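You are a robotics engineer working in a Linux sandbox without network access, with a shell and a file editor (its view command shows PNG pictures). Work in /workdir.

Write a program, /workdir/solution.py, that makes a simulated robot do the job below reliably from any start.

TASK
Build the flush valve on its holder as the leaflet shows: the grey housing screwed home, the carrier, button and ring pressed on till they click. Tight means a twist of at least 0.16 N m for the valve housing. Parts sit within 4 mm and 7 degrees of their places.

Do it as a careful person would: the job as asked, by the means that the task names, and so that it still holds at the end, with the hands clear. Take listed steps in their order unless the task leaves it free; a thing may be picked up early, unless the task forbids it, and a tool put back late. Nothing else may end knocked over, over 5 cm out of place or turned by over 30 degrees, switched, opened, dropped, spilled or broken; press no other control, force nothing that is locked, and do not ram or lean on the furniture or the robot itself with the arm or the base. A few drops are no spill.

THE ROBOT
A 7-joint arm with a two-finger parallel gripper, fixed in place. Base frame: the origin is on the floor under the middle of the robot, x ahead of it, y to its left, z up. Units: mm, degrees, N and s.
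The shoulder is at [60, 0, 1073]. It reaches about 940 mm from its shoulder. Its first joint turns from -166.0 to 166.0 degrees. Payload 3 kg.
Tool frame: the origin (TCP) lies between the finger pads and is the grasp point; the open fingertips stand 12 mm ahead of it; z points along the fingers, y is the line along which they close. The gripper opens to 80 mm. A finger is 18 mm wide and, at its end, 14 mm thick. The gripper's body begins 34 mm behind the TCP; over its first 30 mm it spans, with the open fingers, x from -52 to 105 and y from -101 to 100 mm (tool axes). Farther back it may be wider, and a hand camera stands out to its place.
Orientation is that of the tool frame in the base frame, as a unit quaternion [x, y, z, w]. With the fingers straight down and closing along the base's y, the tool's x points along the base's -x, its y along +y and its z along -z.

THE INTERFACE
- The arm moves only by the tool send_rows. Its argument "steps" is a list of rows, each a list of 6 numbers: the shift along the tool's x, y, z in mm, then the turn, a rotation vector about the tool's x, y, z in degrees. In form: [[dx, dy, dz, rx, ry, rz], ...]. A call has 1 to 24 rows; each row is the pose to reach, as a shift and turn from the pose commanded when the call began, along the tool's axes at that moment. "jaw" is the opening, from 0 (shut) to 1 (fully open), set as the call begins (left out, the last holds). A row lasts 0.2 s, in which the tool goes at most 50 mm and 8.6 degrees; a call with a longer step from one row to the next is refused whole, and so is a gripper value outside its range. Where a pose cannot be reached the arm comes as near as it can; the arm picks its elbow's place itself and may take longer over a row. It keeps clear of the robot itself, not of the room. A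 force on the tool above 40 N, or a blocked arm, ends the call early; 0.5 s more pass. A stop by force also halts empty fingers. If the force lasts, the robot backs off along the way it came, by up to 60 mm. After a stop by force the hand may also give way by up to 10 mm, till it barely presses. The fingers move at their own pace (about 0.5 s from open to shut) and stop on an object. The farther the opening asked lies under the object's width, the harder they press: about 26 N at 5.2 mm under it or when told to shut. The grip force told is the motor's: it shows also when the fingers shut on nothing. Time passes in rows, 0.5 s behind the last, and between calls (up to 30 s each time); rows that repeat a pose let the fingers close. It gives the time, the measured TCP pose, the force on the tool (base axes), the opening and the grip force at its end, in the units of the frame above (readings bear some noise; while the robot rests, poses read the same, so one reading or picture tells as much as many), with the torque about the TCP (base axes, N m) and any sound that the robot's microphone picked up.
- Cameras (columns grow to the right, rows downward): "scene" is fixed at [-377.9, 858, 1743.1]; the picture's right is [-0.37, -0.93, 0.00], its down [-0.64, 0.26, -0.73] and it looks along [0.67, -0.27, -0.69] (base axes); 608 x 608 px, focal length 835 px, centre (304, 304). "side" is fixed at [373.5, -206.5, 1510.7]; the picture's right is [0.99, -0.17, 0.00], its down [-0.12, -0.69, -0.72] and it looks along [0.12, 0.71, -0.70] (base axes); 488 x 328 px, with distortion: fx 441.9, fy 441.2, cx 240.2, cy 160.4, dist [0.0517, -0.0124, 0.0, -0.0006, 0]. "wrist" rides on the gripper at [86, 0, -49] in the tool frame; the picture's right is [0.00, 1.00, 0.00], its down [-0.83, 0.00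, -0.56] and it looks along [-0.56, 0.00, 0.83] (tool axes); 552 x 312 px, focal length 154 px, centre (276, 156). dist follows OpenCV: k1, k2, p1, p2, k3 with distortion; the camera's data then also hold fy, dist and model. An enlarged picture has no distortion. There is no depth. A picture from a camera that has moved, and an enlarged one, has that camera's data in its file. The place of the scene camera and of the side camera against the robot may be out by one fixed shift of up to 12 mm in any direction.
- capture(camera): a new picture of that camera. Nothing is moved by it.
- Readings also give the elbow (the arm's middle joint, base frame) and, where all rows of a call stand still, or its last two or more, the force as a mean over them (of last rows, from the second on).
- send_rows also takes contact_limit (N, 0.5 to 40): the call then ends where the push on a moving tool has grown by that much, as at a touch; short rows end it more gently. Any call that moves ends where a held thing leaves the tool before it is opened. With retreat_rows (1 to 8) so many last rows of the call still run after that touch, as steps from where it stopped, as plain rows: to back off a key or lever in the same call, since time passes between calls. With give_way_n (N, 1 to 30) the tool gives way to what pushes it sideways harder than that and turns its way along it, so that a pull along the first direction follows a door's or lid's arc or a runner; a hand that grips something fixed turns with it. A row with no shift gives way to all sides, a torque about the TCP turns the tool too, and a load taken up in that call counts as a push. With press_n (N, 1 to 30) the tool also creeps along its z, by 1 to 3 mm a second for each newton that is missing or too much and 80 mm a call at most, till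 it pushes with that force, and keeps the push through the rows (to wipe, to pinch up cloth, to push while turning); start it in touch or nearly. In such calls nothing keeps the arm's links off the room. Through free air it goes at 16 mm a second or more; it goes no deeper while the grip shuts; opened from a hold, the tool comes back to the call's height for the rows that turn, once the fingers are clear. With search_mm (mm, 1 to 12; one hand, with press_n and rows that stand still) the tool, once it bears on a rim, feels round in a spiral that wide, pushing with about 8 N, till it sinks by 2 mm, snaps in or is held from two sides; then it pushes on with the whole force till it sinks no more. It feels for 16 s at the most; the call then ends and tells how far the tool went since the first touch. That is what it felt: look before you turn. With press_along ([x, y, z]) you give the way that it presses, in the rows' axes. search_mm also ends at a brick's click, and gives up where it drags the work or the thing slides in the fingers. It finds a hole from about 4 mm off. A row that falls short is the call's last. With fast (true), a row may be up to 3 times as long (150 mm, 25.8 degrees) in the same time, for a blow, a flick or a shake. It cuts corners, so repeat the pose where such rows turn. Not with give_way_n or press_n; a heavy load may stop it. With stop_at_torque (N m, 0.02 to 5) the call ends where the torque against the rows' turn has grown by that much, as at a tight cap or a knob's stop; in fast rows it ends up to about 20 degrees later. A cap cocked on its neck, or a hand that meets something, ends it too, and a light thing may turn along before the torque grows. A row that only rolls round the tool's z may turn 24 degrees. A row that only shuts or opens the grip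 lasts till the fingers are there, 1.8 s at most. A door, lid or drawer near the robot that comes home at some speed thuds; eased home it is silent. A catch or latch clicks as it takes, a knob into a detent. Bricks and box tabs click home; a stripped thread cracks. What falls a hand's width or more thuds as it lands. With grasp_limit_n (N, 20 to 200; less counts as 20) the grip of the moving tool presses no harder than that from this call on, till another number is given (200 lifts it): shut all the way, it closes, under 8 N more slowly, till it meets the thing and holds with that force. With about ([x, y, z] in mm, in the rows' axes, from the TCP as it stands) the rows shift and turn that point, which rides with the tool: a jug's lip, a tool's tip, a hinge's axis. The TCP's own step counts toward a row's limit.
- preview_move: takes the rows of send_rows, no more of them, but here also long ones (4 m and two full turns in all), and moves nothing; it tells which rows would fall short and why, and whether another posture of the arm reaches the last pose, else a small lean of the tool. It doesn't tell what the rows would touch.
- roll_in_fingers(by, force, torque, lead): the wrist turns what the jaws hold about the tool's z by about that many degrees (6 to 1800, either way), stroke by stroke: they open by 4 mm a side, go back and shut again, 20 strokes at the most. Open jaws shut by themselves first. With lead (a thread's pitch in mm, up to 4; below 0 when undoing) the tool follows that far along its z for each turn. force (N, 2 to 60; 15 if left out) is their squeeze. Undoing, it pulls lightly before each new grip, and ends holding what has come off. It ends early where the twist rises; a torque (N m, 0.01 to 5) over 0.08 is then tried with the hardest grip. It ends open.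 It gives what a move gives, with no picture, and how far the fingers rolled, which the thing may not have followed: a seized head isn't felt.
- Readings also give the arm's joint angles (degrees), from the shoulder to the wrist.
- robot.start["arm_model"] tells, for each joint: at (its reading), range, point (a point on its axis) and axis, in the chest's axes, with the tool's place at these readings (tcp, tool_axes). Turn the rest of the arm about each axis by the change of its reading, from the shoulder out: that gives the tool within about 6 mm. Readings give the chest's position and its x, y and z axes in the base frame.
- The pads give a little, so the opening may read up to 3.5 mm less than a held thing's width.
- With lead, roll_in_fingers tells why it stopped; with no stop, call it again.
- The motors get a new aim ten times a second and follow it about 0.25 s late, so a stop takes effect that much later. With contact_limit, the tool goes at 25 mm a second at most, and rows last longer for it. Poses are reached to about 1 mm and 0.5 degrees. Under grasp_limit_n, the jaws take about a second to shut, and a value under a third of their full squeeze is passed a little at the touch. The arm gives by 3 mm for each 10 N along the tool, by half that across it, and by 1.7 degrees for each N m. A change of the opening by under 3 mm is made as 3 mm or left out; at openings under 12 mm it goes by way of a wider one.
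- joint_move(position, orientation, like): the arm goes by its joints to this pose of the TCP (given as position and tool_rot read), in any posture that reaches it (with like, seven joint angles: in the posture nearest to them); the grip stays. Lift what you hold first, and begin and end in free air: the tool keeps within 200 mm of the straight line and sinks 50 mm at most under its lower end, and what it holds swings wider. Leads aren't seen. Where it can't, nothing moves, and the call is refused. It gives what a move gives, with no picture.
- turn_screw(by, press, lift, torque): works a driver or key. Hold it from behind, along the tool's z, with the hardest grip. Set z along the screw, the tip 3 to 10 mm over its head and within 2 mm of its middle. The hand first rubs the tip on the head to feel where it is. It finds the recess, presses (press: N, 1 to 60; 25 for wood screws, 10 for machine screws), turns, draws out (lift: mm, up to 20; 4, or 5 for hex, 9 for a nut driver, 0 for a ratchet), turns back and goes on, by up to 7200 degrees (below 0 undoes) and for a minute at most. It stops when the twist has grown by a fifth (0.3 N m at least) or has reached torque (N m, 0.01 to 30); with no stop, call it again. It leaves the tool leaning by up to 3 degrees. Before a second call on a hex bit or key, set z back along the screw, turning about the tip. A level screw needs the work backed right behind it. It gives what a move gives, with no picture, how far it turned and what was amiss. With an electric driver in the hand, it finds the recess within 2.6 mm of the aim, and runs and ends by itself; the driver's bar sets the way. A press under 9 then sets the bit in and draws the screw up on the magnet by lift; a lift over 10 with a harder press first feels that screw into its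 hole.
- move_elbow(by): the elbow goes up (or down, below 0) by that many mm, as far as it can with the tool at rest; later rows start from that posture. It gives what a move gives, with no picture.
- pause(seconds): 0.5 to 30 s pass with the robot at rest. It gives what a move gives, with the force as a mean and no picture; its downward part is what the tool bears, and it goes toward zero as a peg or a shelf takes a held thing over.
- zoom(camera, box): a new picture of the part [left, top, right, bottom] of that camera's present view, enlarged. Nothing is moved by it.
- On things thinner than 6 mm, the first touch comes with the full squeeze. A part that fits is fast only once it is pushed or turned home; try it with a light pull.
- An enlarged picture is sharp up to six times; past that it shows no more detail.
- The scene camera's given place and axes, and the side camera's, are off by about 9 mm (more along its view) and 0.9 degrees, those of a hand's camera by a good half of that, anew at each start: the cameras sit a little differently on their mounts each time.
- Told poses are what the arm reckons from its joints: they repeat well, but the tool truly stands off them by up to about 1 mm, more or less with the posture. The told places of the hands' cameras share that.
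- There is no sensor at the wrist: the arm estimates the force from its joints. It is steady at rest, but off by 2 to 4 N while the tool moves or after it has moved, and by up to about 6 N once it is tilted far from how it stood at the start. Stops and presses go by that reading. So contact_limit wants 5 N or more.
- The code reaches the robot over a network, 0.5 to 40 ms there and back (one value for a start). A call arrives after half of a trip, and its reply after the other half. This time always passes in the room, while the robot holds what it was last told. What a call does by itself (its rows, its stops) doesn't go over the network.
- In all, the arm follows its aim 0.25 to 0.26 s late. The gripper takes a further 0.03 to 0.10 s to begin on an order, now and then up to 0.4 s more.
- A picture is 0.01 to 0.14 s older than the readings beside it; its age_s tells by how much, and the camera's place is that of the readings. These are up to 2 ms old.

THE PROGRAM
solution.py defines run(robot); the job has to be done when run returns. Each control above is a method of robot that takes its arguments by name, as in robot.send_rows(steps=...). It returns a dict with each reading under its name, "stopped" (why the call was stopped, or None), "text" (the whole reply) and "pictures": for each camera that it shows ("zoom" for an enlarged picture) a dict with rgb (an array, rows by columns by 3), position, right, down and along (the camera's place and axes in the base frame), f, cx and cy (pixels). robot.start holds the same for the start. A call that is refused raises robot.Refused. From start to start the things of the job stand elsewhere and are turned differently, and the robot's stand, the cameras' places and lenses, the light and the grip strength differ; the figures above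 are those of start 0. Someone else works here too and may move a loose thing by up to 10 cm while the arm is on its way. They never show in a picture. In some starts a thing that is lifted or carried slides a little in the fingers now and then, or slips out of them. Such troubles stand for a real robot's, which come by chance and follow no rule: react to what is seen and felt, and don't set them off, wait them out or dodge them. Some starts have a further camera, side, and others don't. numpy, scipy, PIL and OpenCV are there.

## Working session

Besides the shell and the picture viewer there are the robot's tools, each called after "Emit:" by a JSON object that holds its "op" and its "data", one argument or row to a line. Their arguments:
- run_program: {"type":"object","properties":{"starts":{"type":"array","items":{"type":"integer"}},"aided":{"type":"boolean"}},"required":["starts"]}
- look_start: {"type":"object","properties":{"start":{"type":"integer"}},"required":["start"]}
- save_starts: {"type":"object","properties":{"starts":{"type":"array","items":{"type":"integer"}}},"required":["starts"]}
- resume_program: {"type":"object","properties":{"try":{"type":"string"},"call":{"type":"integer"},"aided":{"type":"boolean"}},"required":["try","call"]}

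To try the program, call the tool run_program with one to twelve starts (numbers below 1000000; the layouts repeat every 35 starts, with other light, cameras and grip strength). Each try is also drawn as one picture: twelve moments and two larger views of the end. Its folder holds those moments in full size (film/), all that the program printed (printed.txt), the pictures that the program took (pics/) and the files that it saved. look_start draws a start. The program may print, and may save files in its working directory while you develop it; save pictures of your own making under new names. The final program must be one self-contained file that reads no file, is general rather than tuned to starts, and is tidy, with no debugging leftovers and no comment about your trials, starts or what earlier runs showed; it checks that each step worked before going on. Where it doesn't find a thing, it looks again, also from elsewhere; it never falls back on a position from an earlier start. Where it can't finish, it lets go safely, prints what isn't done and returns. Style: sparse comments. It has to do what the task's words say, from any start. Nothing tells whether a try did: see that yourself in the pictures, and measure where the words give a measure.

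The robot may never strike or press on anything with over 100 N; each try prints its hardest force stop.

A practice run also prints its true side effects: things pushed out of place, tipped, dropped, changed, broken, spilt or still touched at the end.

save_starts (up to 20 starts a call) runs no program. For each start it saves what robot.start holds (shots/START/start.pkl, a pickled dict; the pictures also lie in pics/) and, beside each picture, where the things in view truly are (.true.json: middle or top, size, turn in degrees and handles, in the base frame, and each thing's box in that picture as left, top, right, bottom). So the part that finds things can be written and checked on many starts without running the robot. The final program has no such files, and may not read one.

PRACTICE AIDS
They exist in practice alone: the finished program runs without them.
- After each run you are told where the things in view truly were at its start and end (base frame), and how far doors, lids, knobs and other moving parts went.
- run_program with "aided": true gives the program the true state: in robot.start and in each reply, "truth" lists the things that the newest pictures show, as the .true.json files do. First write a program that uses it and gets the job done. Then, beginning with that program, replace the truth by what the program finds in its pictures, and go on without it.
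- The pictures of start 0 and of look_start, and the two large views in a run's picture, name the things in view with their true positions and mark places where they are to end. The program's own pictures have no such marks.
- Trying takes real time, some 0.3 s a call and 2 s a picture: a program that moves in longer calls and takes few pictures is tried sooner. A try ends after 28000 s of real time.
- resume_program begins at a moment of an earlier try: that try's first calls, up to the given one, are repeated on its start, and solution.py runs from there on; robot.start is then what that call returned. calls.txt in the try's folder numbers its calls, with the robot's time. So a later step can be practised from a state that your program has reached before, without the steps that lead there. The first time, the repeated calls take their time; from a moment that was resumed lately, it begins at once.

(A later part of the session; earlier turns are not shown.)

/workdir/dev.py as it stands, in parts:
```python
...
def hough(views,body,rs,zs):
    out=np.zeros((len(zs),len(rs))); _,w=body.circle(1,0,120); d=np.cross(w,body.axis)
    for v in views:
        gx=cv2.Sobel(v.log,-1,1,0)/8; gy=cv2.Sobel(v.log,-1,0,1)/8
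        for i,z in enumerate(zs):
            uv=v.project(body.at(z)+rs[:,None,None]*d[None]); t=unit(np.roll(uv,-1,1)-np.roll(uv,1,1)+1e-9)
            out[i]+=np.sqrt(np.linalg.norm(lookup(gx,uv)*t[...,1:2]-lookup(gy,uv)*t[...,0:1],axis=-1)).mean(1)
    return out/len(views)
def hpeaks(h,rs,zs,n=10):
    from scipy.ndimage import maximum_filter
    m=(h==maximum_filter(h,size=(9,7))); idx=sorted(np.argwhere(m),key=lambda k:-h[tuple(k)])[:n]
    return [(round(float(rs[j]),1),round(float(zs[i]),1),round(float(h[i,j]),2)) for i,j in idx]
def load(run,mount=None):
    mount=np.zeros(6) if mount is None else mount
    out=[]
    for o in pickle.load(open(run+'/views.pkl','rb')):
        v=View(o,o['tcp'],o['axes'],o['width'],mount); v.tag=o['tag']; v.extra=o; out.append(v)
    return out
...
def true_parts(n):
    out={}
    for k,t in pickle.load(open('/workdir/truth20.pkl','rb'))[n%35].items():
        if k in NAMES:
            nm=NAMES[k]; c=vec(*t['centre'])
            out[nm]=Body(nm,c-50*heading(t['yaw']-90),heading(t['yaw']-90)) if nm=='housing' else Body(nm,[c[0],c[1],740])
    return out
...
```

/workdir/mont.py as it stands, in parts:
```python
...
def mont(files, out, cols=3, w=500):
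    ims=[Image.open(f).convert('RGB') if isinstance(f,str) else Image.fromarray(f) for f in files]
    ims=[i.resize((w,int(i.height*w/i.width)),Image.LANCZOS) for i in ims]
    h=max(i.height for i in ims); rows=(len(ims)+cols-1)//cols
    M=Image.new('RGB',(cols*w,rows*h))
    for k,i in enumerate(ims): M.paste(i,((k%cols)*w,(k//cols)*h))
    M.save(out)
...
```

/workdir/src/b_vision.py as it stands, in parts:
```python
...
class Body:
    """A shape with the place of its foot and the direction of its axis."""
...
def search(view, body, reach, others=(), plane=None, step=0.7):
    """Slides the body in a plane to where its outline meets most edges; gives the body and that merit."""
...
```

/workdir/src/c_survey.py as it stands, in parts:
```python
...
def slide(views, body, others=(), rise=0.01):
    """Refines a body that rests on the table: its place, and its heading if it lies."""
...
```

```bash
cd /workdir && cat src/e_hand.py src/f_look.py; cat exp12.py dbg.py mk.sh dev.py
```

```text
class Mishap(Exception):
    """Something went wrong that looking and trying again may mend."""


def line(p0, r0, p1, r1, step):
    w = Rotation.from_matrix(r0.T @ r1).as_rotvec(degrees=True)
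    n = int(max(1, np.ceil(np.linalg.norm(p1 - p0) / step), np.ceil(np.linalg.norm(w) / 7)))
    return [(p0 + (p1 - p0) * k / n, r0 @ turn(w * k / n)) for k in range(1, n + 1)]


class Arm:
    """Moves, readings and pictures. load is the held part, in the tool frame."""

    def __init__(self, robot):
        self.robot, self.chain = robot, Chain(robot.start)
        self.room = Room(self.chain)
        self.mount = np.zeros(6)
        self.load, self.grip, self.sounds = None, 0.0, ''
        self.read(robot.start)

    def read(self, reply):
        self.tcp, self.axes = vec(*reply['position']), Rotation.from_quat(reply['tool_rot']).as_matrix()
        self.q, self.width = vec(*reply['joint angles']), reply['width']
        self.force = vec(*reply.get('mean force', reply['force']))
        self.sounds += str(reply.get('heard', ''))
        self.stopped = reply['stopped']
        if self.load is not None and (self.width < self.grip - 5 or 'left the tool' in (self.stopped or '')):
            name, self.load = self.load.name, None
            raise Mishap(f'the {LABELS[name]} slipped out of the fingers')
        return self.stopped

    @property
    def held(self):
        return self.load.moved(self.tcp, self.axes)

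    def send(self, rows, **options):
        return self.read(self.robot.send_rows(steps=[[float(x) for x in row] for row in rows], **options))

    def follow(self, poses, **options):
        """Goes through the poses, a row each; gives why it stopped, or None."""
        for i in range(0, len(poses), 24):
            rows = [[*self.axes.T @ (p - self.tcp), *Rotation.from_matrix(self.axes.T @ r).as_rotvec(degrees=True)]
                    for p, r in poses[i:i + 24]]
            if self.send(rows, **options):
                return self.stopped
        return None

    def move(self, tcp, axes=None, step=25.0, **options):
        """A straight move that is to meet nothing."""
        if self.follow(line(self.tcp, self.axes, tcp, self.axes if axes is None else axes, step), **options):
            raise Mishap(f'a move was cut short: {self.stopped}')

    def settle(self, tcp, axes):
        """Moves to the pose and takes out what error is left."""
        for _ in range(4):
            self.move(tcp, axes)
            if np.linalg.norm(self.tcp - tcp) < 0.35:
                break

    def nudge(self, shift):
        return self.send([[*self.axes.T @ shift, 0, 0, 0]] * 3)

    def rest(self):
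        self.read(self.robot.pause(seconds=0.5))

    def jaws(self, opening, **options):
        self.load = None
        self.send([[0] * 6] * 2, jaw=float(np.clip(opening / 80, 0, 1)), **options)

    def shut(self, body, **options):
        self.jaws(0, **options)
        self.rest()
        self.load, self.grip = body.seen_from(self.tcp, self.axes), self.width

    def span(self, a, b):
        """Postures from a to b, a row apart."""
        fine = np.linspace(a, b, 60)
        tcp, tool = self.chain.forward(fine)[:2]
        turns = np.degrees(Rotation.from_matrix(tool[1:] @ tool[:-1].transpose(0, 2, 1)).magnitude())
        steps = np.linalg.norm(np.diff(tcp, axis=0), axis=1) / (40 if self.load is None else 22)
        rows = np.r_[0, np.cumsum(np.maximum(np.maximum(steps, turns / 7), np.abs(b - a).max() / 59 / 8) + 1e-9)]
        return a + (b - a) * np.interp(np.linspace(0, rows[-1], int(rows[-1]) + 2), rows, np.linspace(0, 1, 60))[:, None]

    def travel(self, goal):
        """Up, across and down to the posture, no higher than it takes to clear everything."""
        boxes, cloud = hand_boxes(self.width, self.load), self.room.cloud()
        ends = np.array([self.q, goal])
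        tcp, tool = self.chain.forward(ends)[:2]
        least = np.minimum(self.room.gaps(ends, boxes, cloud) - 3, 6)
        routes = []
        for height in np.arange(tcp[:, 2].min(), self.room.table + 520, 25):
            for inward in (0.0, 0.5):
                rise = np.maximum(height - tcp[:, 2:], 0)
                aside = inward * rise * unit((self.chain.shoulder - tcp) * (1, 1, 0))
                high = self.chain.solve(tcp + rise * UP + aside, tool, ends, rounds=20)[0]
                legs = [self.span(self.q, high[0]), self.span(*high), self.span(high[1], goal)]
                up, over, down = (self.room.gaps(leg, boxes, cloud).min() for leg in legs)
                routes.append((min(up - least[0], over - 28, down - least[1]), legs))
                if routes[-1][0] > 0:
                    break
            if routes[-1][0] > 0:
                break
        spare, legs = max(routes, key=lambda route: route[0])
        if spare < -3:
            raise Mishap('there is no clear way for the arm')
        self.trace(legs[0])
        for i in range(0, len(legs[1]) - 1, 12):
            self.trace(legs[1][i:i + 13], exact=True)
        self.trace(legs[2])

    def trace(self, path, exact=False):
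        """Takes the tool along a path of postures; with exact, the elbow too is brought to the last one."""
        if np.abs(path[-1] - path[0]).max() < 0.3:
            return
        tcp, tool = self.chain.forward(path)[:2]
        poses = line(self.tcp, self.axes, tcp[1], tool[1], 45) + list(zip(tcp[2:], tool[2:]))
        if not self.follow(poses) and exact and np.abs(self.q - path[-1]).max() > 12:
            self.read(self.robot.joint_move(position=tcp[-1].tolist(), like=path[-1].tolist(),
                                            orientation=Rotation.from_matrix(tool[-1]).as_quat().tolist()))
        if self.stopped:
            raise Mishap(f'a move was cut short: {self.stopped}')

    def go(self, options, opening=None, without=()):
        """Travels to the first pose of the best option, and gives that option."""
        opening = self.width if opening is None else opening
        choice = self.room.choose(options, hand_boxes(opening), self.room.cloud(*without), self.q)
        if choice is None:
            raise Mishap('no pose there is within reach and clear')
        if self.load is None and abs(opening - self.width) > 3:
            self.rise_clear(opening)
            self.jaws(opening)
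        self.travel(choice[1])
        return choice[0]

    def rise_clear(self, opening):
        """Rises till the fingers have room to go to that opening."""
        lifts = np.arange(0, 200, 10)[:, None] * UP
        tools = np.tile(self.axes, (len(lifts), 1, 1))
        gaps = np.min([self.room.hand_gaps(self.tcp + lifts, tools, hand_boxes(width), self.room.cloud())
                       for width in np.linspace(self.width, opening, 3)], 0)
        if gaps[0] < 5:
            self.move(self.tcp + lifts[np.argmax(gaps > 5)])

    def view(self, picture):
        told = np.column_stack([picture['right'], picture['down'], picture['along']]) @ EYE_AXES.T
        axes = Rotation.from_matrix([told, self.axes]).mean().as_matrix()
        return View(picture, (self.tcp + picture['position'] - axes @ EYE) / 2, axes, self.width, self.mount)

    def zoom(self, box):
        return self.robot.zoom(camera='wrist', box=[int(round(x)) for x in box])['pictures']['zoom']

    def close_up(self, body, margin, low=0.0):
        """The wrist camera's view, enlarged on the body from the height low up."""
        whole = self.view(self.robot.start['pictures']['wrist'])
        whole.tcp, whole.axes = self.tcp, self.axes
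        hull = hoops([(body.shape.radius + margin, h) for h in (low, body.shape.height)], 12)
        uv = np.clip(whole.project(body.placed(hull)), 0, whole.size)
        half = whole.size * np.clip((np.ptp(uv, axis=0) / whole.size).max() + 0.02, 1 / 6, 0.999) / 2
        middle = np.clip((uv.min(0) + uv.max(0)) / 2, half, whole.size - half)
        return self.view(self.zoom([*(middle - half), *(middle + half)]))

    def panorama(self):
        """The whole view at three times the size, put together from enlarged pictures ahead of the fingers."""
        self.rest()
        whole = self.robot.capture(camera='wrist')['pictures']['wrist']
        rows, cols = whole['rgb'].shape[:2]
        rgb = cv2.resize(whole['rgb'], None, fx=3, fy=3, interpolation=cv2.INTER_CUBIC)
        for top in (0, rows):
            for left in (0, cols, 2 * cols):
                tile = self.zoom(vec(left, top, left + cols, top + rows) / 3)['rgb']
                patch = rgb[top:top + rows, left:left + cols]
                patch[:] = np.clip(cv2.resize(tile, (cols, rows)) * (patch.mean((0, 1)) / tile.mean((0, 1))), 0, 255)
        return self.view({**whole, 'rgb': rgb, **{key: 3 * whole[key] for key in ('f', 'cx', 'cy')}})


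# ---------------------------------------------------------------- knowing the table

def up_to(yaw, reach=180, step=15):
    """Headings round yaw, each with a small cost for straying from it."""
    return [(abs(d) / 10, yaw + d) for d in np.arange(-reach, reach + 1, step)]


class Lookout:
    """Finds the holder, the leaflet and the parts, and learns how the camera sits on the hand."""

    def __init__(self, arm):
        self.arm, self.room = arm, arm.room
        self.sights = []
        self.colour = self.outline = self.board = None

    def toward(self, point):
        return bearing(point - self.arm.chain.shoulder)

    def out_at(self, toward, radius):
        return flat(self.arm.chain.shoulder) + radius * heading(toward) + self.room.table * UP

    def overview(self, toward, radius=470, turned=0):
        tcp = self.out_at(toward, radius) + 370 * UP
        self.arm.go([(cost, [(tcp, hand(yaw))]) for cost, yaw in up_to(toward + 180 + turned, 30)], 80)
        return self.arm.panorama()

    def places(self, step, margin):
        points = grid(self.arm.chain.shoulder, 1000, step, self.room.table).reshape(-1, 3)
        points = points[np.linalg.norm(points - self.arm.chain.shoulder, axis=1) < 1020]
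        return points[within(self.outline, points, margin)]

    def explore(self):
        scene = self.arm.robot.start['pictures']['scene']
        eye, along = vec(*scene['position']), vec(*scene['along'])
        aim = self.toward(eye + along * (self.room.table - eye[2]) / along[2])
        for aside in (0, 25, -25, 60, -60):
            views = [self.overview(aim + aside)]
            base = self.find_holder(views[0], aim + aside)
            if base is not None and self.calibrate(base, HIGH_VIEWS):
                break
        else:
            raise Mishap('the holder was not found')
        toward = self.toward(self.room.built['base'].foot)
        views += [self.overview(toward + aside) for aside in (-24, 24)]
        self.map_furniture(Survey(views, self.room.table, self.colour), toward)
        self.find_parts(views)
        for toward, radius, turned in self.vantages(self.room.built['base'].foot):
            if len(self.room.loose) == len(ORDER):
                break
            views.append(self.overview(toward, radius, turned))
            self.find_parts(views)
        self.room.unexplored = 0.0
        self.calibrate(self.room.built['base'], CLOSE_VIEWS)

    def vantages(self, point):
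        toward = self.toward(point)
        return [(toward + aside, radius, turned) for aside, radius, turned in
                ((8, 640, 0), (-45, 520, 25), (45, 520, -25), (0, 380, 0), (-30, 700, 60), (30, 700, -60))]

    def find_holder(self, view, toward):
        centre = self.out_at(toward, 620)
        self.colour = np.median(lookup(view.log, view.project(grid(centre, 150, 8, centre[2]).reshape(-1, 3))), 0)
        survey = Survey([view], self.room.table, self.colour)
        self.map_furniture(survey, toward)
        found = survey.find('base', self.places(5, 50) + BLOCK[2] * UP)
        return found[0][1] if found and found[0][0] > 0.5 else None

    def map_furniture(self, survey, toward):
        """The table's outline, the leaflet and, once the base is known, the block under it."""
        centre = self.out_at(toward, 620)
        self.outline = survey.table_outline(centre)
        edge, yaw, score = survey.leaflet(self.out_at(toward, 750), toward)
        self.room.fixed, self.board = [], None
        if score > 0.6:
            height = np.hypot(*LEAFLET[1:])
            along, up = rectangle(LEAFLET[0] + 10, height + 6, 12)
            self.board = leaflet_points(edge, yaw, along, up + height / 2)
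            self.room.fixed.append(self.board)
            survey.cover(self.board)
        if 'base' in self.room.built:
            base = self.room.built['base']
            yaw = survey.block_yaw(base)
            for length, width, depth in ((*BLOCK[:2], 0), (*BLOCK[:2], 10), (BLOCK[0] + 44, 24, 12)):
                x, y = rectangle(length, width, 10)
                self.room.fixed.append(base.foot + np.outer(x, heading(yaw)) + np.outer(y, heading(yaw + 90)) - depth * UP)

    def calibrate(self, base, poses):
        """Looks at the base from several sides; solves for its place and the camera's mount together."""
        first = not self.sights
        for turned, tilt, at in poses:
            options = [(cost + abs(tilt - t) / 2, [(base.at(24) + lift * UP - hand(yaw, t) @ vec(*at), hand(yaw, t))])
                       for cost, yaw in up_to(self.toward(base.foot) + 180 + turned, 60)
                       for t in {tilt, tilt / 2} for lift in (0, 30, 60)]
            self.arm.go([(cost + option[0][0][2] / 8, option) for cost, option in options], 80)
            self.arm.rest()
            view = self.arm.close_up(base, 28 if first else 6)
            seen, merit = search(view, base, 30 if first else 5, self.room.loose.values(), step=1.2)
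            if merit > 0.4:
                self.sights.append((view, slide([view], seen, self.room.loose.values())[0]))
        if len(self.sights) < 3:
            self.sights = []
            return False
        views = [view for view, _ in self.sights]
        if first:
            base = self.agree(base)
        x, share = adjust([(view, 0, self.room.loose.values()) for view in views], lambda x: [base.shifted(x)],
                          [20, 20, 20 if len(views) > 4 else 2], [8, 8, 8, 1, 1, 1])
        self.room.built['base'] = base.shifted(x)
        self.room.table = self.room.built['base'].foot[2] - BLOCK[2]
        for name, body in self.room.loose.items():
            self.room.loose[name] = body.shifted(x[2] * UP)
        return share > 0.6

    def agree(self, base):
        """A first mount and base that put the base where each view alone found it."""
        marks = hoops([(36, 8), (2, 70)], 40)
        spread = vec(30, 30, 2, 8, 8, 8, 1, 1, 1)

        def misses(x):
            return np.concatenate([x / spread] + [
                (view.project(base.shifted(x[:3]).placed(marks), x[3:]) - view.project(seen.placed(marks))).ravel()
                * 200 / view.f for view, seen in self.sights])

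        x = least_squares(misses, np.zeros(9), loss='soft_l1').x
        self.arm.mount[:] = x[3:]
        return base.shifted(x[:3])

    def find_parts(self, views, fallen=()):
        """Puts into the room the loose parts that the views show; those fallen may lie any way."""
        survey, room = Survey(views, self.room.table, self.colour), self.room
        for points in [body.skin for body in room.built.values()] + [self.board] * (self.board is not None):
            survey.cover(points)
        taken = [room.built['base']]
        lying = [heading(h) for h in range(0, 360, 15)]
        for name in ('blue', 'green', 'seal', 'housing', 'pipe', 'carrier', 'ring', 'button'):
            if name in room.built:
                continue
            places = self.places(2.5 if name in ('ring', 'button') else 5, 8)
            for other in taken:
                places = places[np.linalg.norm((places - other.middle)[:, :2], axis=1) > other.shape.radius + 8]
            found = []
            if name != 'housing' or name in fallen:
                found += survey.find(name, places)
            if name == 'housing' or name in fallen:
                found += survey.find(name, places[::1 + (name in ('ring', 'button'))], lying)
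            score, body = max(found, key=lambda pair: pair[0], default=(0, None))
            if score > 0.42:
                if name == 'housing':
                    body = right_way_round(min(views, key=lambda v: np.linalg.norm(v.eye - body.middle)), body)
                room.loose[name] = body
                taken.append(body)
                survey.cover(body.skin)


# Views of the base: the camera's heading against facing the robot, the hand's tilt, the base's place in the tool frame.
HIGH_VIEWS = [(0, 0, (0, 0, 160)), (-85, 0, (60, 0, 160)), (85, 0, (-10, 0, 160)), (160, 0, (50, 30, 160))]
CLOSE_VIEWS = [(160, 35, (20, 0, 90)), (85, 0, (20, 0, 75)), (60, 40, (0, 0, 90)), (0, 0, (0, 0, 75)), (-75, 40, (0, 0, 90))]
ORDER = ['seal', 'pipe', 'blue', 'housing', 'green', 'carrier', 'button', 'ring']
def run(robot):
    a=Arm(Spy(robot)); L=Lookout(a); room=a.room
    try:
        L.explore(); log('mount',a.mount,'base',room.built['base'].foot,'table',room.table)
        for n,b in room.loose.items(): log(n,b.middle,b.axis)
        pickle.dump(dict(mount=a.mount,base=room.built['base'].foot,loose={n:(b.foot,b.axis) for n,b in room.loose.items()}),open('room.pkl','wb'))
        for n,b in list(room.loose.items()):
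            for turned,tilt,at in ((0,0,(0,0,35)),(90,0,(50,0,60)),(170,40,(0,0,45)),(-90,0,(0,0,25)),(-60,55,(0,0,45))):
                c=b.middle+UP*29 if n=='housing' else b.top
                opts=[(cost+abs(tilt-t)/2,[(c-hand(y,t)@vec(*at),hand(y,t))]) for cost,y in up_to(L.toward(b.foot)+180+turned,45) for t in {tilt,tilt/2}]
                try: a.go(opts,80)
                except Mishap as e: log(n,e); continue
                a.rest(); a.close_up(b,4)
    except Exception: log(traceback.format_exc())
    dump()


import pickle, time, traceback
np.set_printoptions(precision=2,suppress=True,linewidth=200)
SAVE=[]; LOG=open('log.txt','w'); T0=time.time(); STATE={}
def log(*a): print(f"[{STATE.get('t',0):.0f}s {time.time()-T0:.0f}r #{STATE.get('n',0)}]",*a,file=LOG,flush=True)
def keep(tag,v,**kw):
    SAVE.append(dict(tag=tag,rgb=v.rgb,f=v.f,cx=v.centre[0]+.5,cy=v.centre[1]+.5,tcp=v.tcp,axes=v.axes,width=v.width,mount=v.mount.copy(),**kw)); return v
def dump(): pickle.dump(SAVE,open('views.pkl','wb'))
class Spy:
    def __init__(s,r): s.r=r; s.start=r.start; s.Refused=r.Refused
    def __getattr__(s,k):
        f=getattr(s.r,k)
        def g(**kw):
            try: r=f(**kw)
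            except Exception as e: log('REFUSED',k,str(e)[:200]); raise
            STATE['n']=STATE.get('n',0)+1; STATE['t']=r.get('t',STATE.get('t',0))
            if 'truth' in r: STATE['truth']=r['truth']
            if 'position' in r and k not in('zoom','capture'):
                STATE['r']=r
                ex={a:b for a,b in r.items() if a.startswith('out of reach') or a=='heard'}
                if r.get('stopped') or ex or k=='joint_move': log('   !',k,r['position'],r['joint angles'],(r.get('stopped') or '')[:130],str(ex)[:200])
            return r
        return g
_cu=Arm.close_up
def close_up(self,body,margin,low=0.0): return keep(body.name,_cu(self,body,margin,low),foot=body.foot,axis=body.axis,q=self.q,n=STATE.get('n'))
Arm.close_up=close_up
_pa=Arm.panorama
def panorama(self): return keep('pano',_pa(self))
Arm.panorama=panorama
#!/bin/bash
# ./mk.sh exp.py : library + debug shim + experiment;  ./mk.sh dev : job + shim;  ./mk.sh final
if [ "$1" = final ]; then cat src/[a-g]_*.py > solution.py
elif [ "$1" = dev ]; then cat src/[a-g]_*.py dbg.py dbg_job.py > solution.py
else cat src/[a-f]_*.py dbg.py $1 > solution.py; fi
python3 -m py_compile solution.py
import pickle, glob, json, sys
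for _f in sorted(glob.glob('/workdir/src/[a-f]_*.py')): exec(compile(open(_f).read(),_f,'exec'))
from mont import mont
np.set_printoptions(precision=2,suppress=True,linewidth=160)
def draw(view, bodies, others=(), k=2):
    im=cv2.resize(view.rgb,None,fx=k,fy=k,interpolation=cv2.INTER_CUBIC)
    for b in bodies:
        _,uv,_,_=view.outline(b,[o for o in list(others)+list(bodies) if o is not b])
        for u in uv: cv2.circle(im,(int((u[0]+.5)*k),int((u[1]+.5)*k)),1,(255,0,255),-1)
    return im
def hough(views,body,rs,zs):
    out=np.zeros((len(zs),len(rs))); _,w=body.circle(1,0,120); d=np.cross(w,body.axis)
    for v in views:
        gx=cv2.Sobel(v.log,-1,1,0)/8; gy=cv2.Sobel(v.log,-1,0,1)/8
        for i,z in enumerate(zs):
            uv=v.project(body.at(z)+rs[:,None,None]*d[None]); t=unit(np.roll(uv,-1,1)-np.roll(uv,1,1)+1e-9)
            out[i]+=np.sqrt(np.linalg.norm(lookup(gx,uv)*t[...,1:2]-lookup(gy,uv)*t[...,0:1],axis=-1)).mean(1)
    return out/len(views)
def hpeaks(h,rs,zs,n=10):
    from scipy.ndimage import maximum_filter
    m=(h==maximum_filter(h,size=(9,7))); idx=sorted(np.argwhere(m),key=lambda k:-h[tuple(k)])[:n]
    return [(round(float(rs[j]),1),round(float(zs[i]),1),round(float(h[i,j]),2)) for i,j in idx]
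def load(run,mount=None):
    mount=np.zeros(6) if mount is None else mount
    out=[]
    for o in pickle.load(open(run+'/views.pkl','rb')):
        v=View(o,o['tcp'],o['axes'],o['width'],mount); v.tag=o['tag']; v.extra=o; out.append(v)
    return out
NAMES={'valve seal':'seal','overflow pipe':'pipe','large float':'blue','small float':'green','valve housing':'housing','button carrier':'carrier','half flush button':'button','full flush ring':'ring'}
def true_parts(n):
    out={}
    for k,t in pickle.load(open('/workdir/truth20.pkl','rb'))[n%35].items():
        if k in NAMES:
            nm=NAMES[k]; c=vec(*t['centre'])
            out[nm]=Body(nm,c-50*heading(t['yaw']-90),heading(t['yaw']-90)) if nm=='housing' else Body(nm,[c[0],c[1],740])
    return out
def survey_run(n): return f'/workdir/runs/01{5 if n<10 else 6}_start{n}'
def surveys(n,mount=None):
    mount=np.zeros(6) if mount is None else mount
    o=pickle.load(open(survey_run(n)+'/views.pkl','rb')); out=[]
    for w,m in (o[:2],o[2:]):
        big=cv2.resize(w['rgb'],None,fx=3,fy=3,interpolation=cv2.INTER_CUBIC)
        for j in range(2):
            for i in range(3):
                s=np.s_[312*j:312*j+312,552*i:552*i+552]; t=m['rgb'][s].astype(np.float32)
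                big[s]=np.clip(t*big[s].mean((0,1))/t.mean((0,1)),0,255)
        out.append(View(dict(rgb=big,f=3*w['f'],cx=3*w['cx'],cy=3*w['cy']),w['tcp'],w['axes'],w['width'],mount))
    return out
```

```bash
cd /workdir && cat runs/018_start0/printed.txt | tail -30; cat showv.py mont.py; python3 showv.py runs/018_start0 housing ring
```

```text
import pickle,sys
from mont import mont
o=pickle.load(open(sys.argv[1]+'/views.pkl','rb'))
if len(sys.argv)>2: o=[v for v in o if any(k in v['tag'] for k in sys.argv[2:])]
print([v['tag'] for v in o])
mont([v['rgb'] for v in o],'v/a.png',4 if len(o)>6 else 3,480 if len(o)>6 else 552)
import sys
from PIL import Image
def mont(files, out, cols=3, w=500):
    ims=[Image.open(f).convert('RGB') if isinstance(f,str) else Image.fromarray(f) for f in files]
    ims=[i.resize((w,int(i.height*w/i.width)),Image.LANCZOS) for i in ims]
    h=max(i.height for i in ims); rows=(len(ims)+cols-1)//cols
    M=Image.new('RGB',(cols*w,rows*h))
    for k,i in enumerate(ims): M.paste(i,((k%cols)*w,(k//cols)*h))
    M.save(out)
if __name__=='__main__':
    mont(sys.argv[4:], sys.argv[1], int(sys.argv[2]), int(sys.argv[3]))
['housing', 'housing', 'housing', 'housing', 'housing', 'ring', 'ring', 'ring', 'ring', 'ring']
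```

View /workdir/runs/018_start0/film.png

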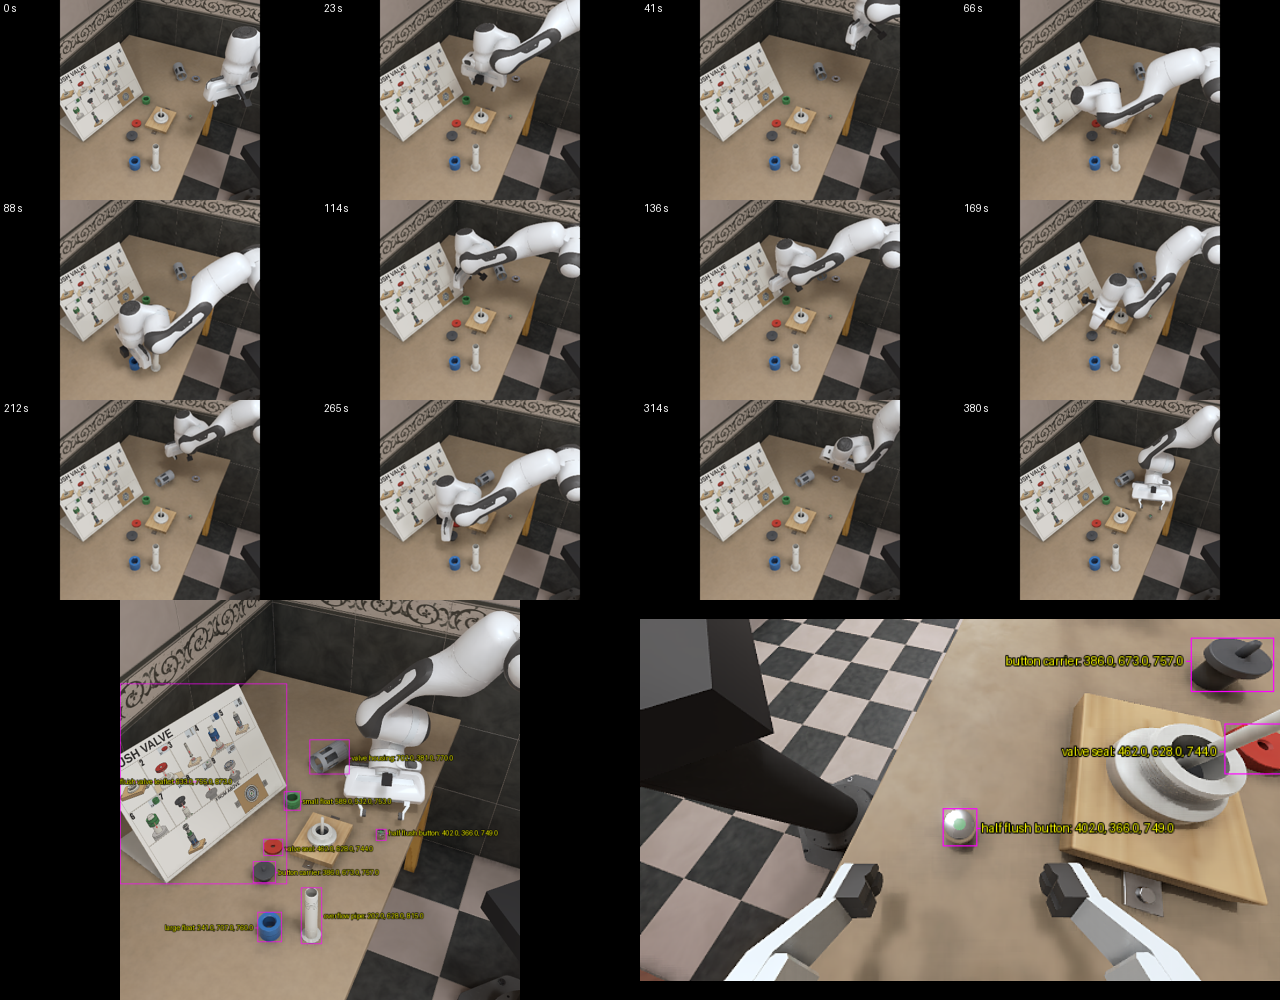

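View /workdir/v/a.png

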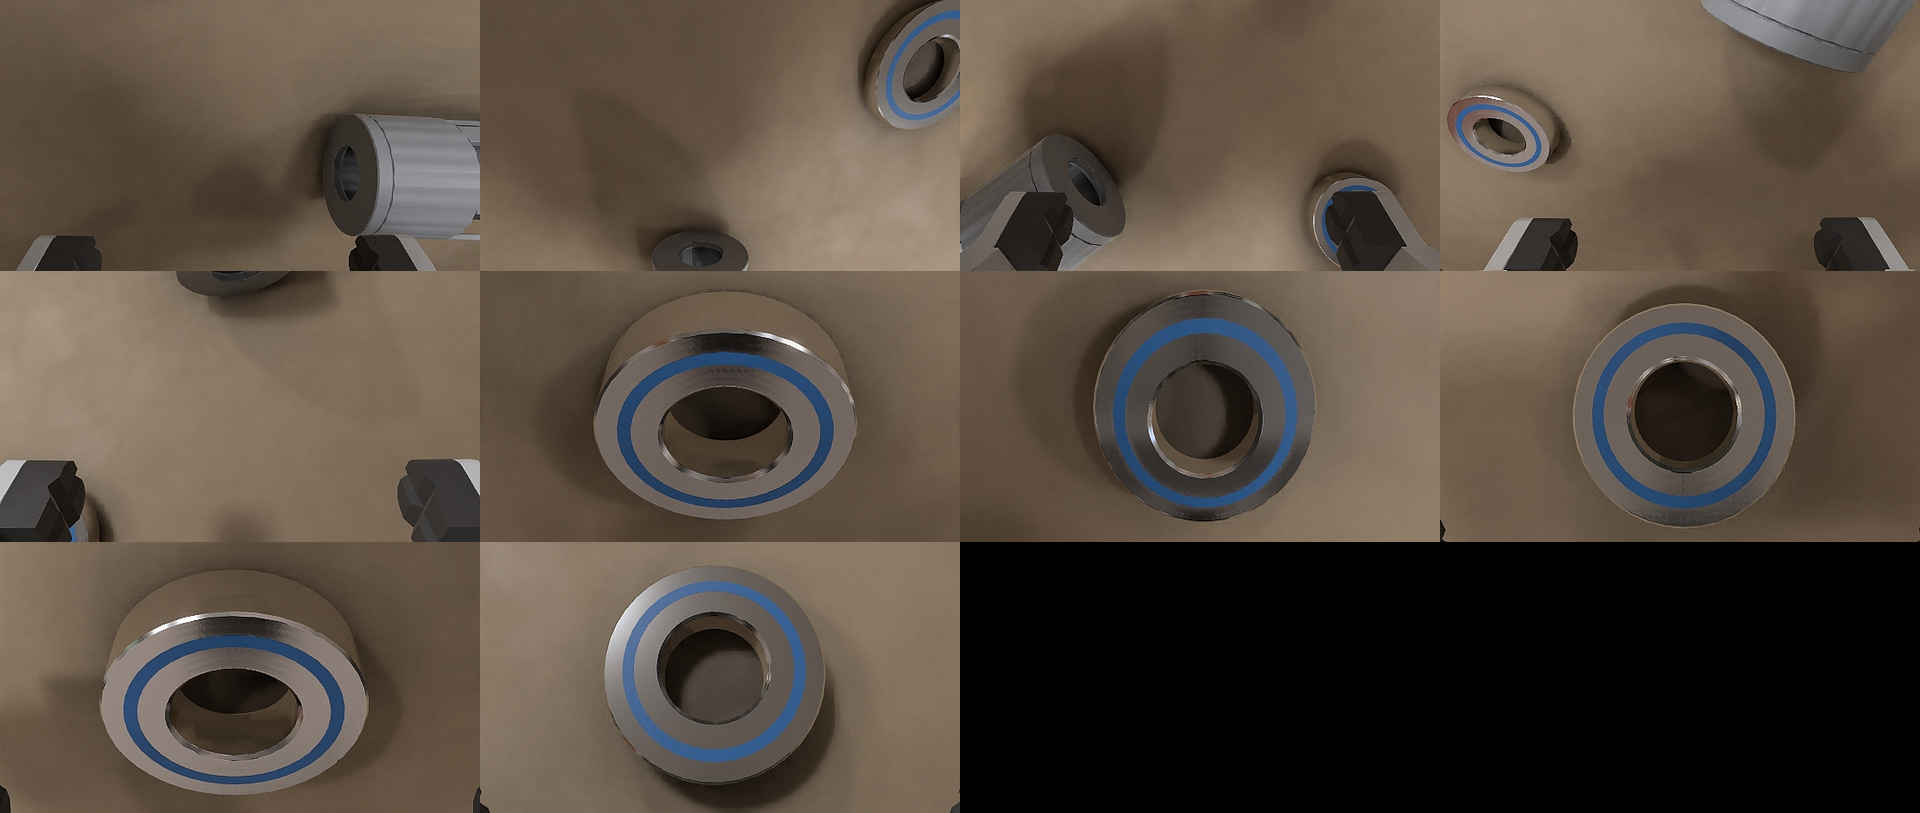

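```bash
cd /workdir && sed -n 150,195p runs/018_start0/calls.txt | cut -c1-160; ls runs/018_start0/film
```

```text
150 174.4 s send_rows
151 177.5 s send_rows
152 178.6 s joint_move
153 180.6 s send_rows
154 181.7 s send_rows
155 182.8 s pause
156 182.8 s zoom
157 183.9 s send_rows
158 185.6 s send_rows
159 186.5 s send_rows
160 187.5 s pause
161 187.6 s zoom
162 188.7 s send_rows
163 191.4 s send_rows
164 192.3 s send_rows
165 193.3 s pause
166 193.4 s zoom
167 196.4 s send_rows
168 197.4 s joint_move
169 198.4 s send_rows
170 199.4 s pause
171 199.4 s zoom
172 202.2 s send_rows
173 203.6 s joint_move
174 204.7 s pause
175 204.7 s zoom
176 205.6 s send_rows
177 208.7 s send_rows
178 211.8 s send_rows
179 214.0 s send_rows
180 214.9 s send_rows
181 216.0 s pause
182 216.0 s zoom
183 217.1 s send_rows
184 219.6 s send_rows
185 220.9 s joint_move
186 221.9 s send_rows
187 222.9 s pause
188 222.9 s zoom
189 224.5 s send_rows
190 227.5 s send_rows
191 230.4 s send_rows
192 231.6 s joint_move
193 232.3 s send_rows
194 233.4 s pause
195 233.4 s zoom
00_0s.png
01_23s.png
02_41s.png
03_66s.png
04_88s.png
05_114s.png
06_136s.png
07_169s.png
08_212s.png
09_265s.png
10_314s.png
11_380s.png
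```

```bash
cd /workdir && python3 showv.py runs/018_start0 blue green seal carrier button pipe >/dev/null; python3 - <<'E'
import pickle
from mont import mont
o=pickle.load(open('runs/018_start0/views.pkl','rb'))
o=[v for v in o if v['tag'] in('blue','green','seal','carrier','button','pipe')]
print([v['tag'] for v in o])
mont([v['rgb'] for v in o],'v/a.png',5,400)
E
```

```text
['blue', 'blue', 'blue', 'blue', 'green', 'green', 'green', 'green', 'green', 'seal', 'seal', 'seal', 'seal', 'seal', 'pipe', 'pipe', 'pipe', 'pipe', 'pipe', 'carrier', 'carrier', 'carrier', 'carrier', 'carrier', 'button', 'button', 'button', 'button', 'button']
```

View /workdir/v/a.png

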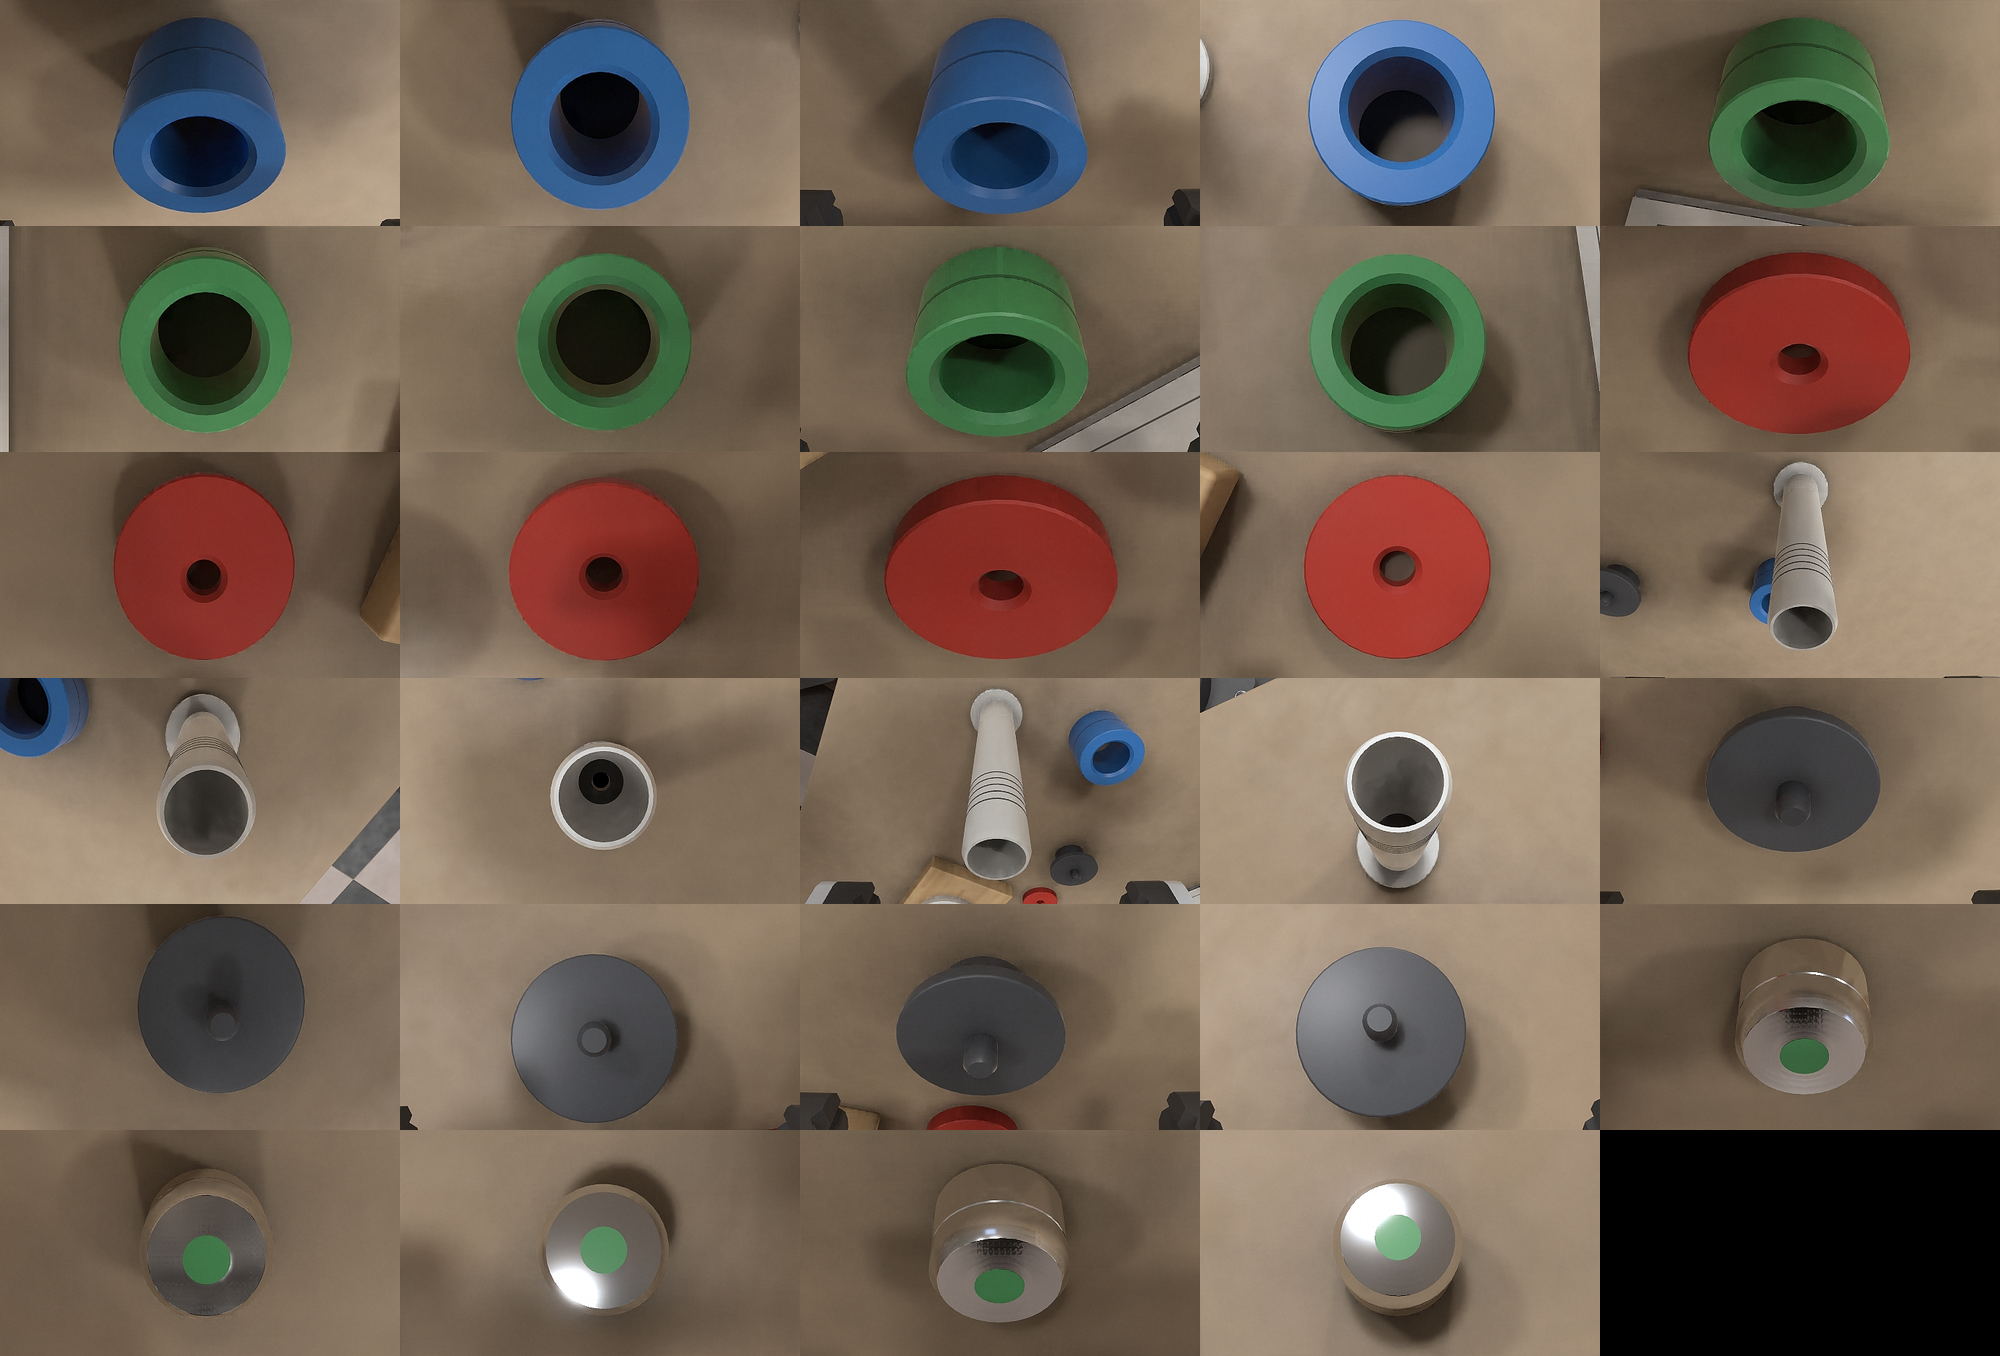

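```bash
cd /workdir && cat > t6.py <<'E'
from dev import *
R=pickle.load(open('runs/018_start0/room.pkl','rb'))
V=load('runs/018_start0',R['mount'].copy())
print(R['mount'],R['base'])
tp=true_parts(0)
for n in ['blue','green','seal','pipe','carrier','ring','button']:
    vs=[v for v in V if v.tag==n]
    b=Body(n,*R['loose'][n]); b.foot[2]=740
    for v in vs:
        s,m=search(v,b,5); s,sh=slide([v],s); print('   ',n,s.foot,round(m,2),round(sh,2))
    b,sh=slide(vs,search(vs[0],b,5)[0]); print(n,b.foot,tp[n].foot,sh)
    rs=np.arange(2,b.shape.radius+2.5,.1); zs=np.arange(-2,b.shape.height+3,.1 if n!='pipe' else .25)
    h=hough(vs,b,rs,zs); print(hpeaks(h,rs,zs,12))
E
python3 t6.py
```

```text
[-6.93 -0.61  7.71 -0.3   0.06 -0.04] [439.14 508.81 757.81]
    blue [241.96 705.83 740.  ] 0.86 0.61
    blue [242.02 706.39 740.  ] 0.77 0.54
    blue [240.99 706.41 740.  ] 0.83 0.66
    blue [242.2  706.72 740.  ] 0.84 0.67
blue [241.59 706.1  740.  ] [241. 707. 740.] 0.6293859649122807
[(13.5, 38.5, 0.36), (23.5, 40.1, 0.31), (15.0, 40.7, 0.26), (6.5, 30.2, 0.25), (14.2, 42.9, 0.25), (11.8, 8.9, 0.24), (5.9, 29.4, 0.24), (2.1, 26.0, 0.24), (11.5, 10.0, 0.24), (10.9, 13.0, 0.24), (3.2, 26.2, 0.24), (10.3, 14.9, 0.24)]
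    green [589.19 531.62 740.  ] 0.85 0.91
    green [589.52 531.8  740.  ] 0.9 0.96
    green [589.2  531.85 740.  ] 0.85 1.0
    green [589.17 531.88 740.  ] 0.85 0.99
    green [589.39 531.8  740.  ] 0.91 1.0
green [589.29 531.75 740.  ] [589. 532. 740.] 0.9754253308128544
[(13.6, 23.9, 0.57), (13.6, 2.0, 0.42), (21.0, 25.4, 0.35), (20.6, 26.0, 0.35), (15.6, 26.1, 0.34), (12.3, 22.3, 0.27), (12.6, 11.0, 0.26), (12.7, 14.2, 0.26), (12.3, 13.5, 0.26), (12.8, 13.1, 0.26), (12.7, 15.5, 0.26), (11.2, 21.0, 0.25)]
    seal [461.98 626.87 740.  ] 0.66 0.63
    seal [463.58 626.62 740.  ] 0.72 0.62
    seal [462.73 627.89 740.  ] 0.61 0.66
    seal [461.85 627.36 740.  ] 0.66 0.65
    seal [461.87 627.44 740.  ] 0.65 0.63
seal [462.66 626.51 740.  ] [462. 628. 740.] 0.5824847250509165
[(3.9, 6.3, 0.34), (5.2, 6.4, 0.31), (5.4, 7.9, 0.3), (4.6, 4.5, 0.3), (3.9, 2.6, 0.29), (23.0, 8.0, 0.28), (2.3, 4.6, 0.26), (3.2, 0.0, 0.25), (23.3, 5.7, 0.24), (4.3, 0.5, 0.23), (24.4, 3.7, 0.22), (6.1, 5.6, 0.2)]
    pipe [203.15 628.04 740.  ] 0.92 0.94
    pipe [203.86 628.39 740.  ] 0.87 0.89
    pipe [203.39 628.42 740.  ] 0.97 1.0
    pipe [203.29 628.48 740.  ] 0.94 0.94
    pipe [203.91 628.64 740.  ] 0.88 0.97
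pipe [203.41 628.42 740.  ] [202. 628. 740.] 0.8825448613376835
[(10.8, 149.8, 0.63), (21.0, 2.8, 0.4), (11.7, 150.8, 0.37), (2.0, 91.0, 0.35), (12.9, 130.2, 0.32), (13.7, 131.5, 0.32), (12.7, 128.8, 0.32), (12.9, 147.8, 0.31), (2.0, 96.8, 0.31), (2.1, 102.8, 0.31), (10.7, 34.2, 0.31), (13.2, 109.2, 0.31)]
    carrier [386.85 673.57 740.  ] 0.71 1.0
    carrier [387.07 672.99 740.  ] 0.47 1.0
    carrier [386.82 672.83 740.  ] 0.41 1.0
    carrier [387.28 672.76 740.  ] 0.41 1.0
    carrier [386.94 673.   740.  ] 0.53 0.98
carrier [387.02 672.98 740.  ] [386. 673. 740.] 0.954954954954955
[(25.9, 23.4, 0.42), (3.5, 33.8, 0.37), (5.0, 32.0, 0.29), (4.9, 23.7, 0.24), (5.2, 26.6, 0.23), (5.2, 25.5, 0.22), (6.0, 22.9, 0.19), (3.4, 27.9, 0.19), (3.1, 21.4, 0.17), (2.7, 20.6, 0.17), (6.5, 19.9, 0.17), (5.0, 16.9, 0.17)]
    ring [656.41 204.72 740.  ] 0.81 0.45
    ring [657.04 203.81 740.  ] 0.73 0.49
    ring [657.43 205.21 740.  ] 0.72 0.48
    ring [657.18 205.53 740.  ] 0.79 0.45
    ring [657.36 204.01 740.  ] 0.78 0.44
ring [656.6  205.12 740.  ] [657. 205. 740.] 0.45673758865248226
[(12.3, 12.9, 0.45), (11.5, 2.5, 0.35), (12.4, 1.9, 0.31), (13.1, 10.1, 0.31), (12.3, -1.5, 0.31), (20.8, 13.3, 0.3), (13.0, 7.4, 0.29), (13.0, 8.3, 0.29), (17.4, 13.4, 0.29), (24.9, 13.1, 0.28), (20.0, 13.5, 0.27), (12.2, 7.2, 0.27)]
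    button [402.29 366.01 740.  ] 0.78 0.95
    button [402.69 365.96 740.  ] 0.82 1.0
    button [402.26 366.15 740.  ] 0.87 1.0
    button [402.27 366.66 740.  ] 0.72 0.92
    button [402.82 365.92 740.  ] 0.81 1.0
button [402.57 366.07 740.  ] [402. 366. 740.] 0.953125
[(10.0, 16.4, 0.33), (4.0, 17.2, 0.33), (11.6, 10.2, 0.27), (11.2, 15.4, 0.22), (11.7, 0.8, 0.22), (2.6, 8.2, 0.21), (2.0, 7.7, 0.21), (3.7, 9.6, 0.21), (11.9, 2.8, 0.2), (4.6, 10.5, 0.2), (11.7, 13.5, 0.19), (11.0, 17.6, 0.18)]
```

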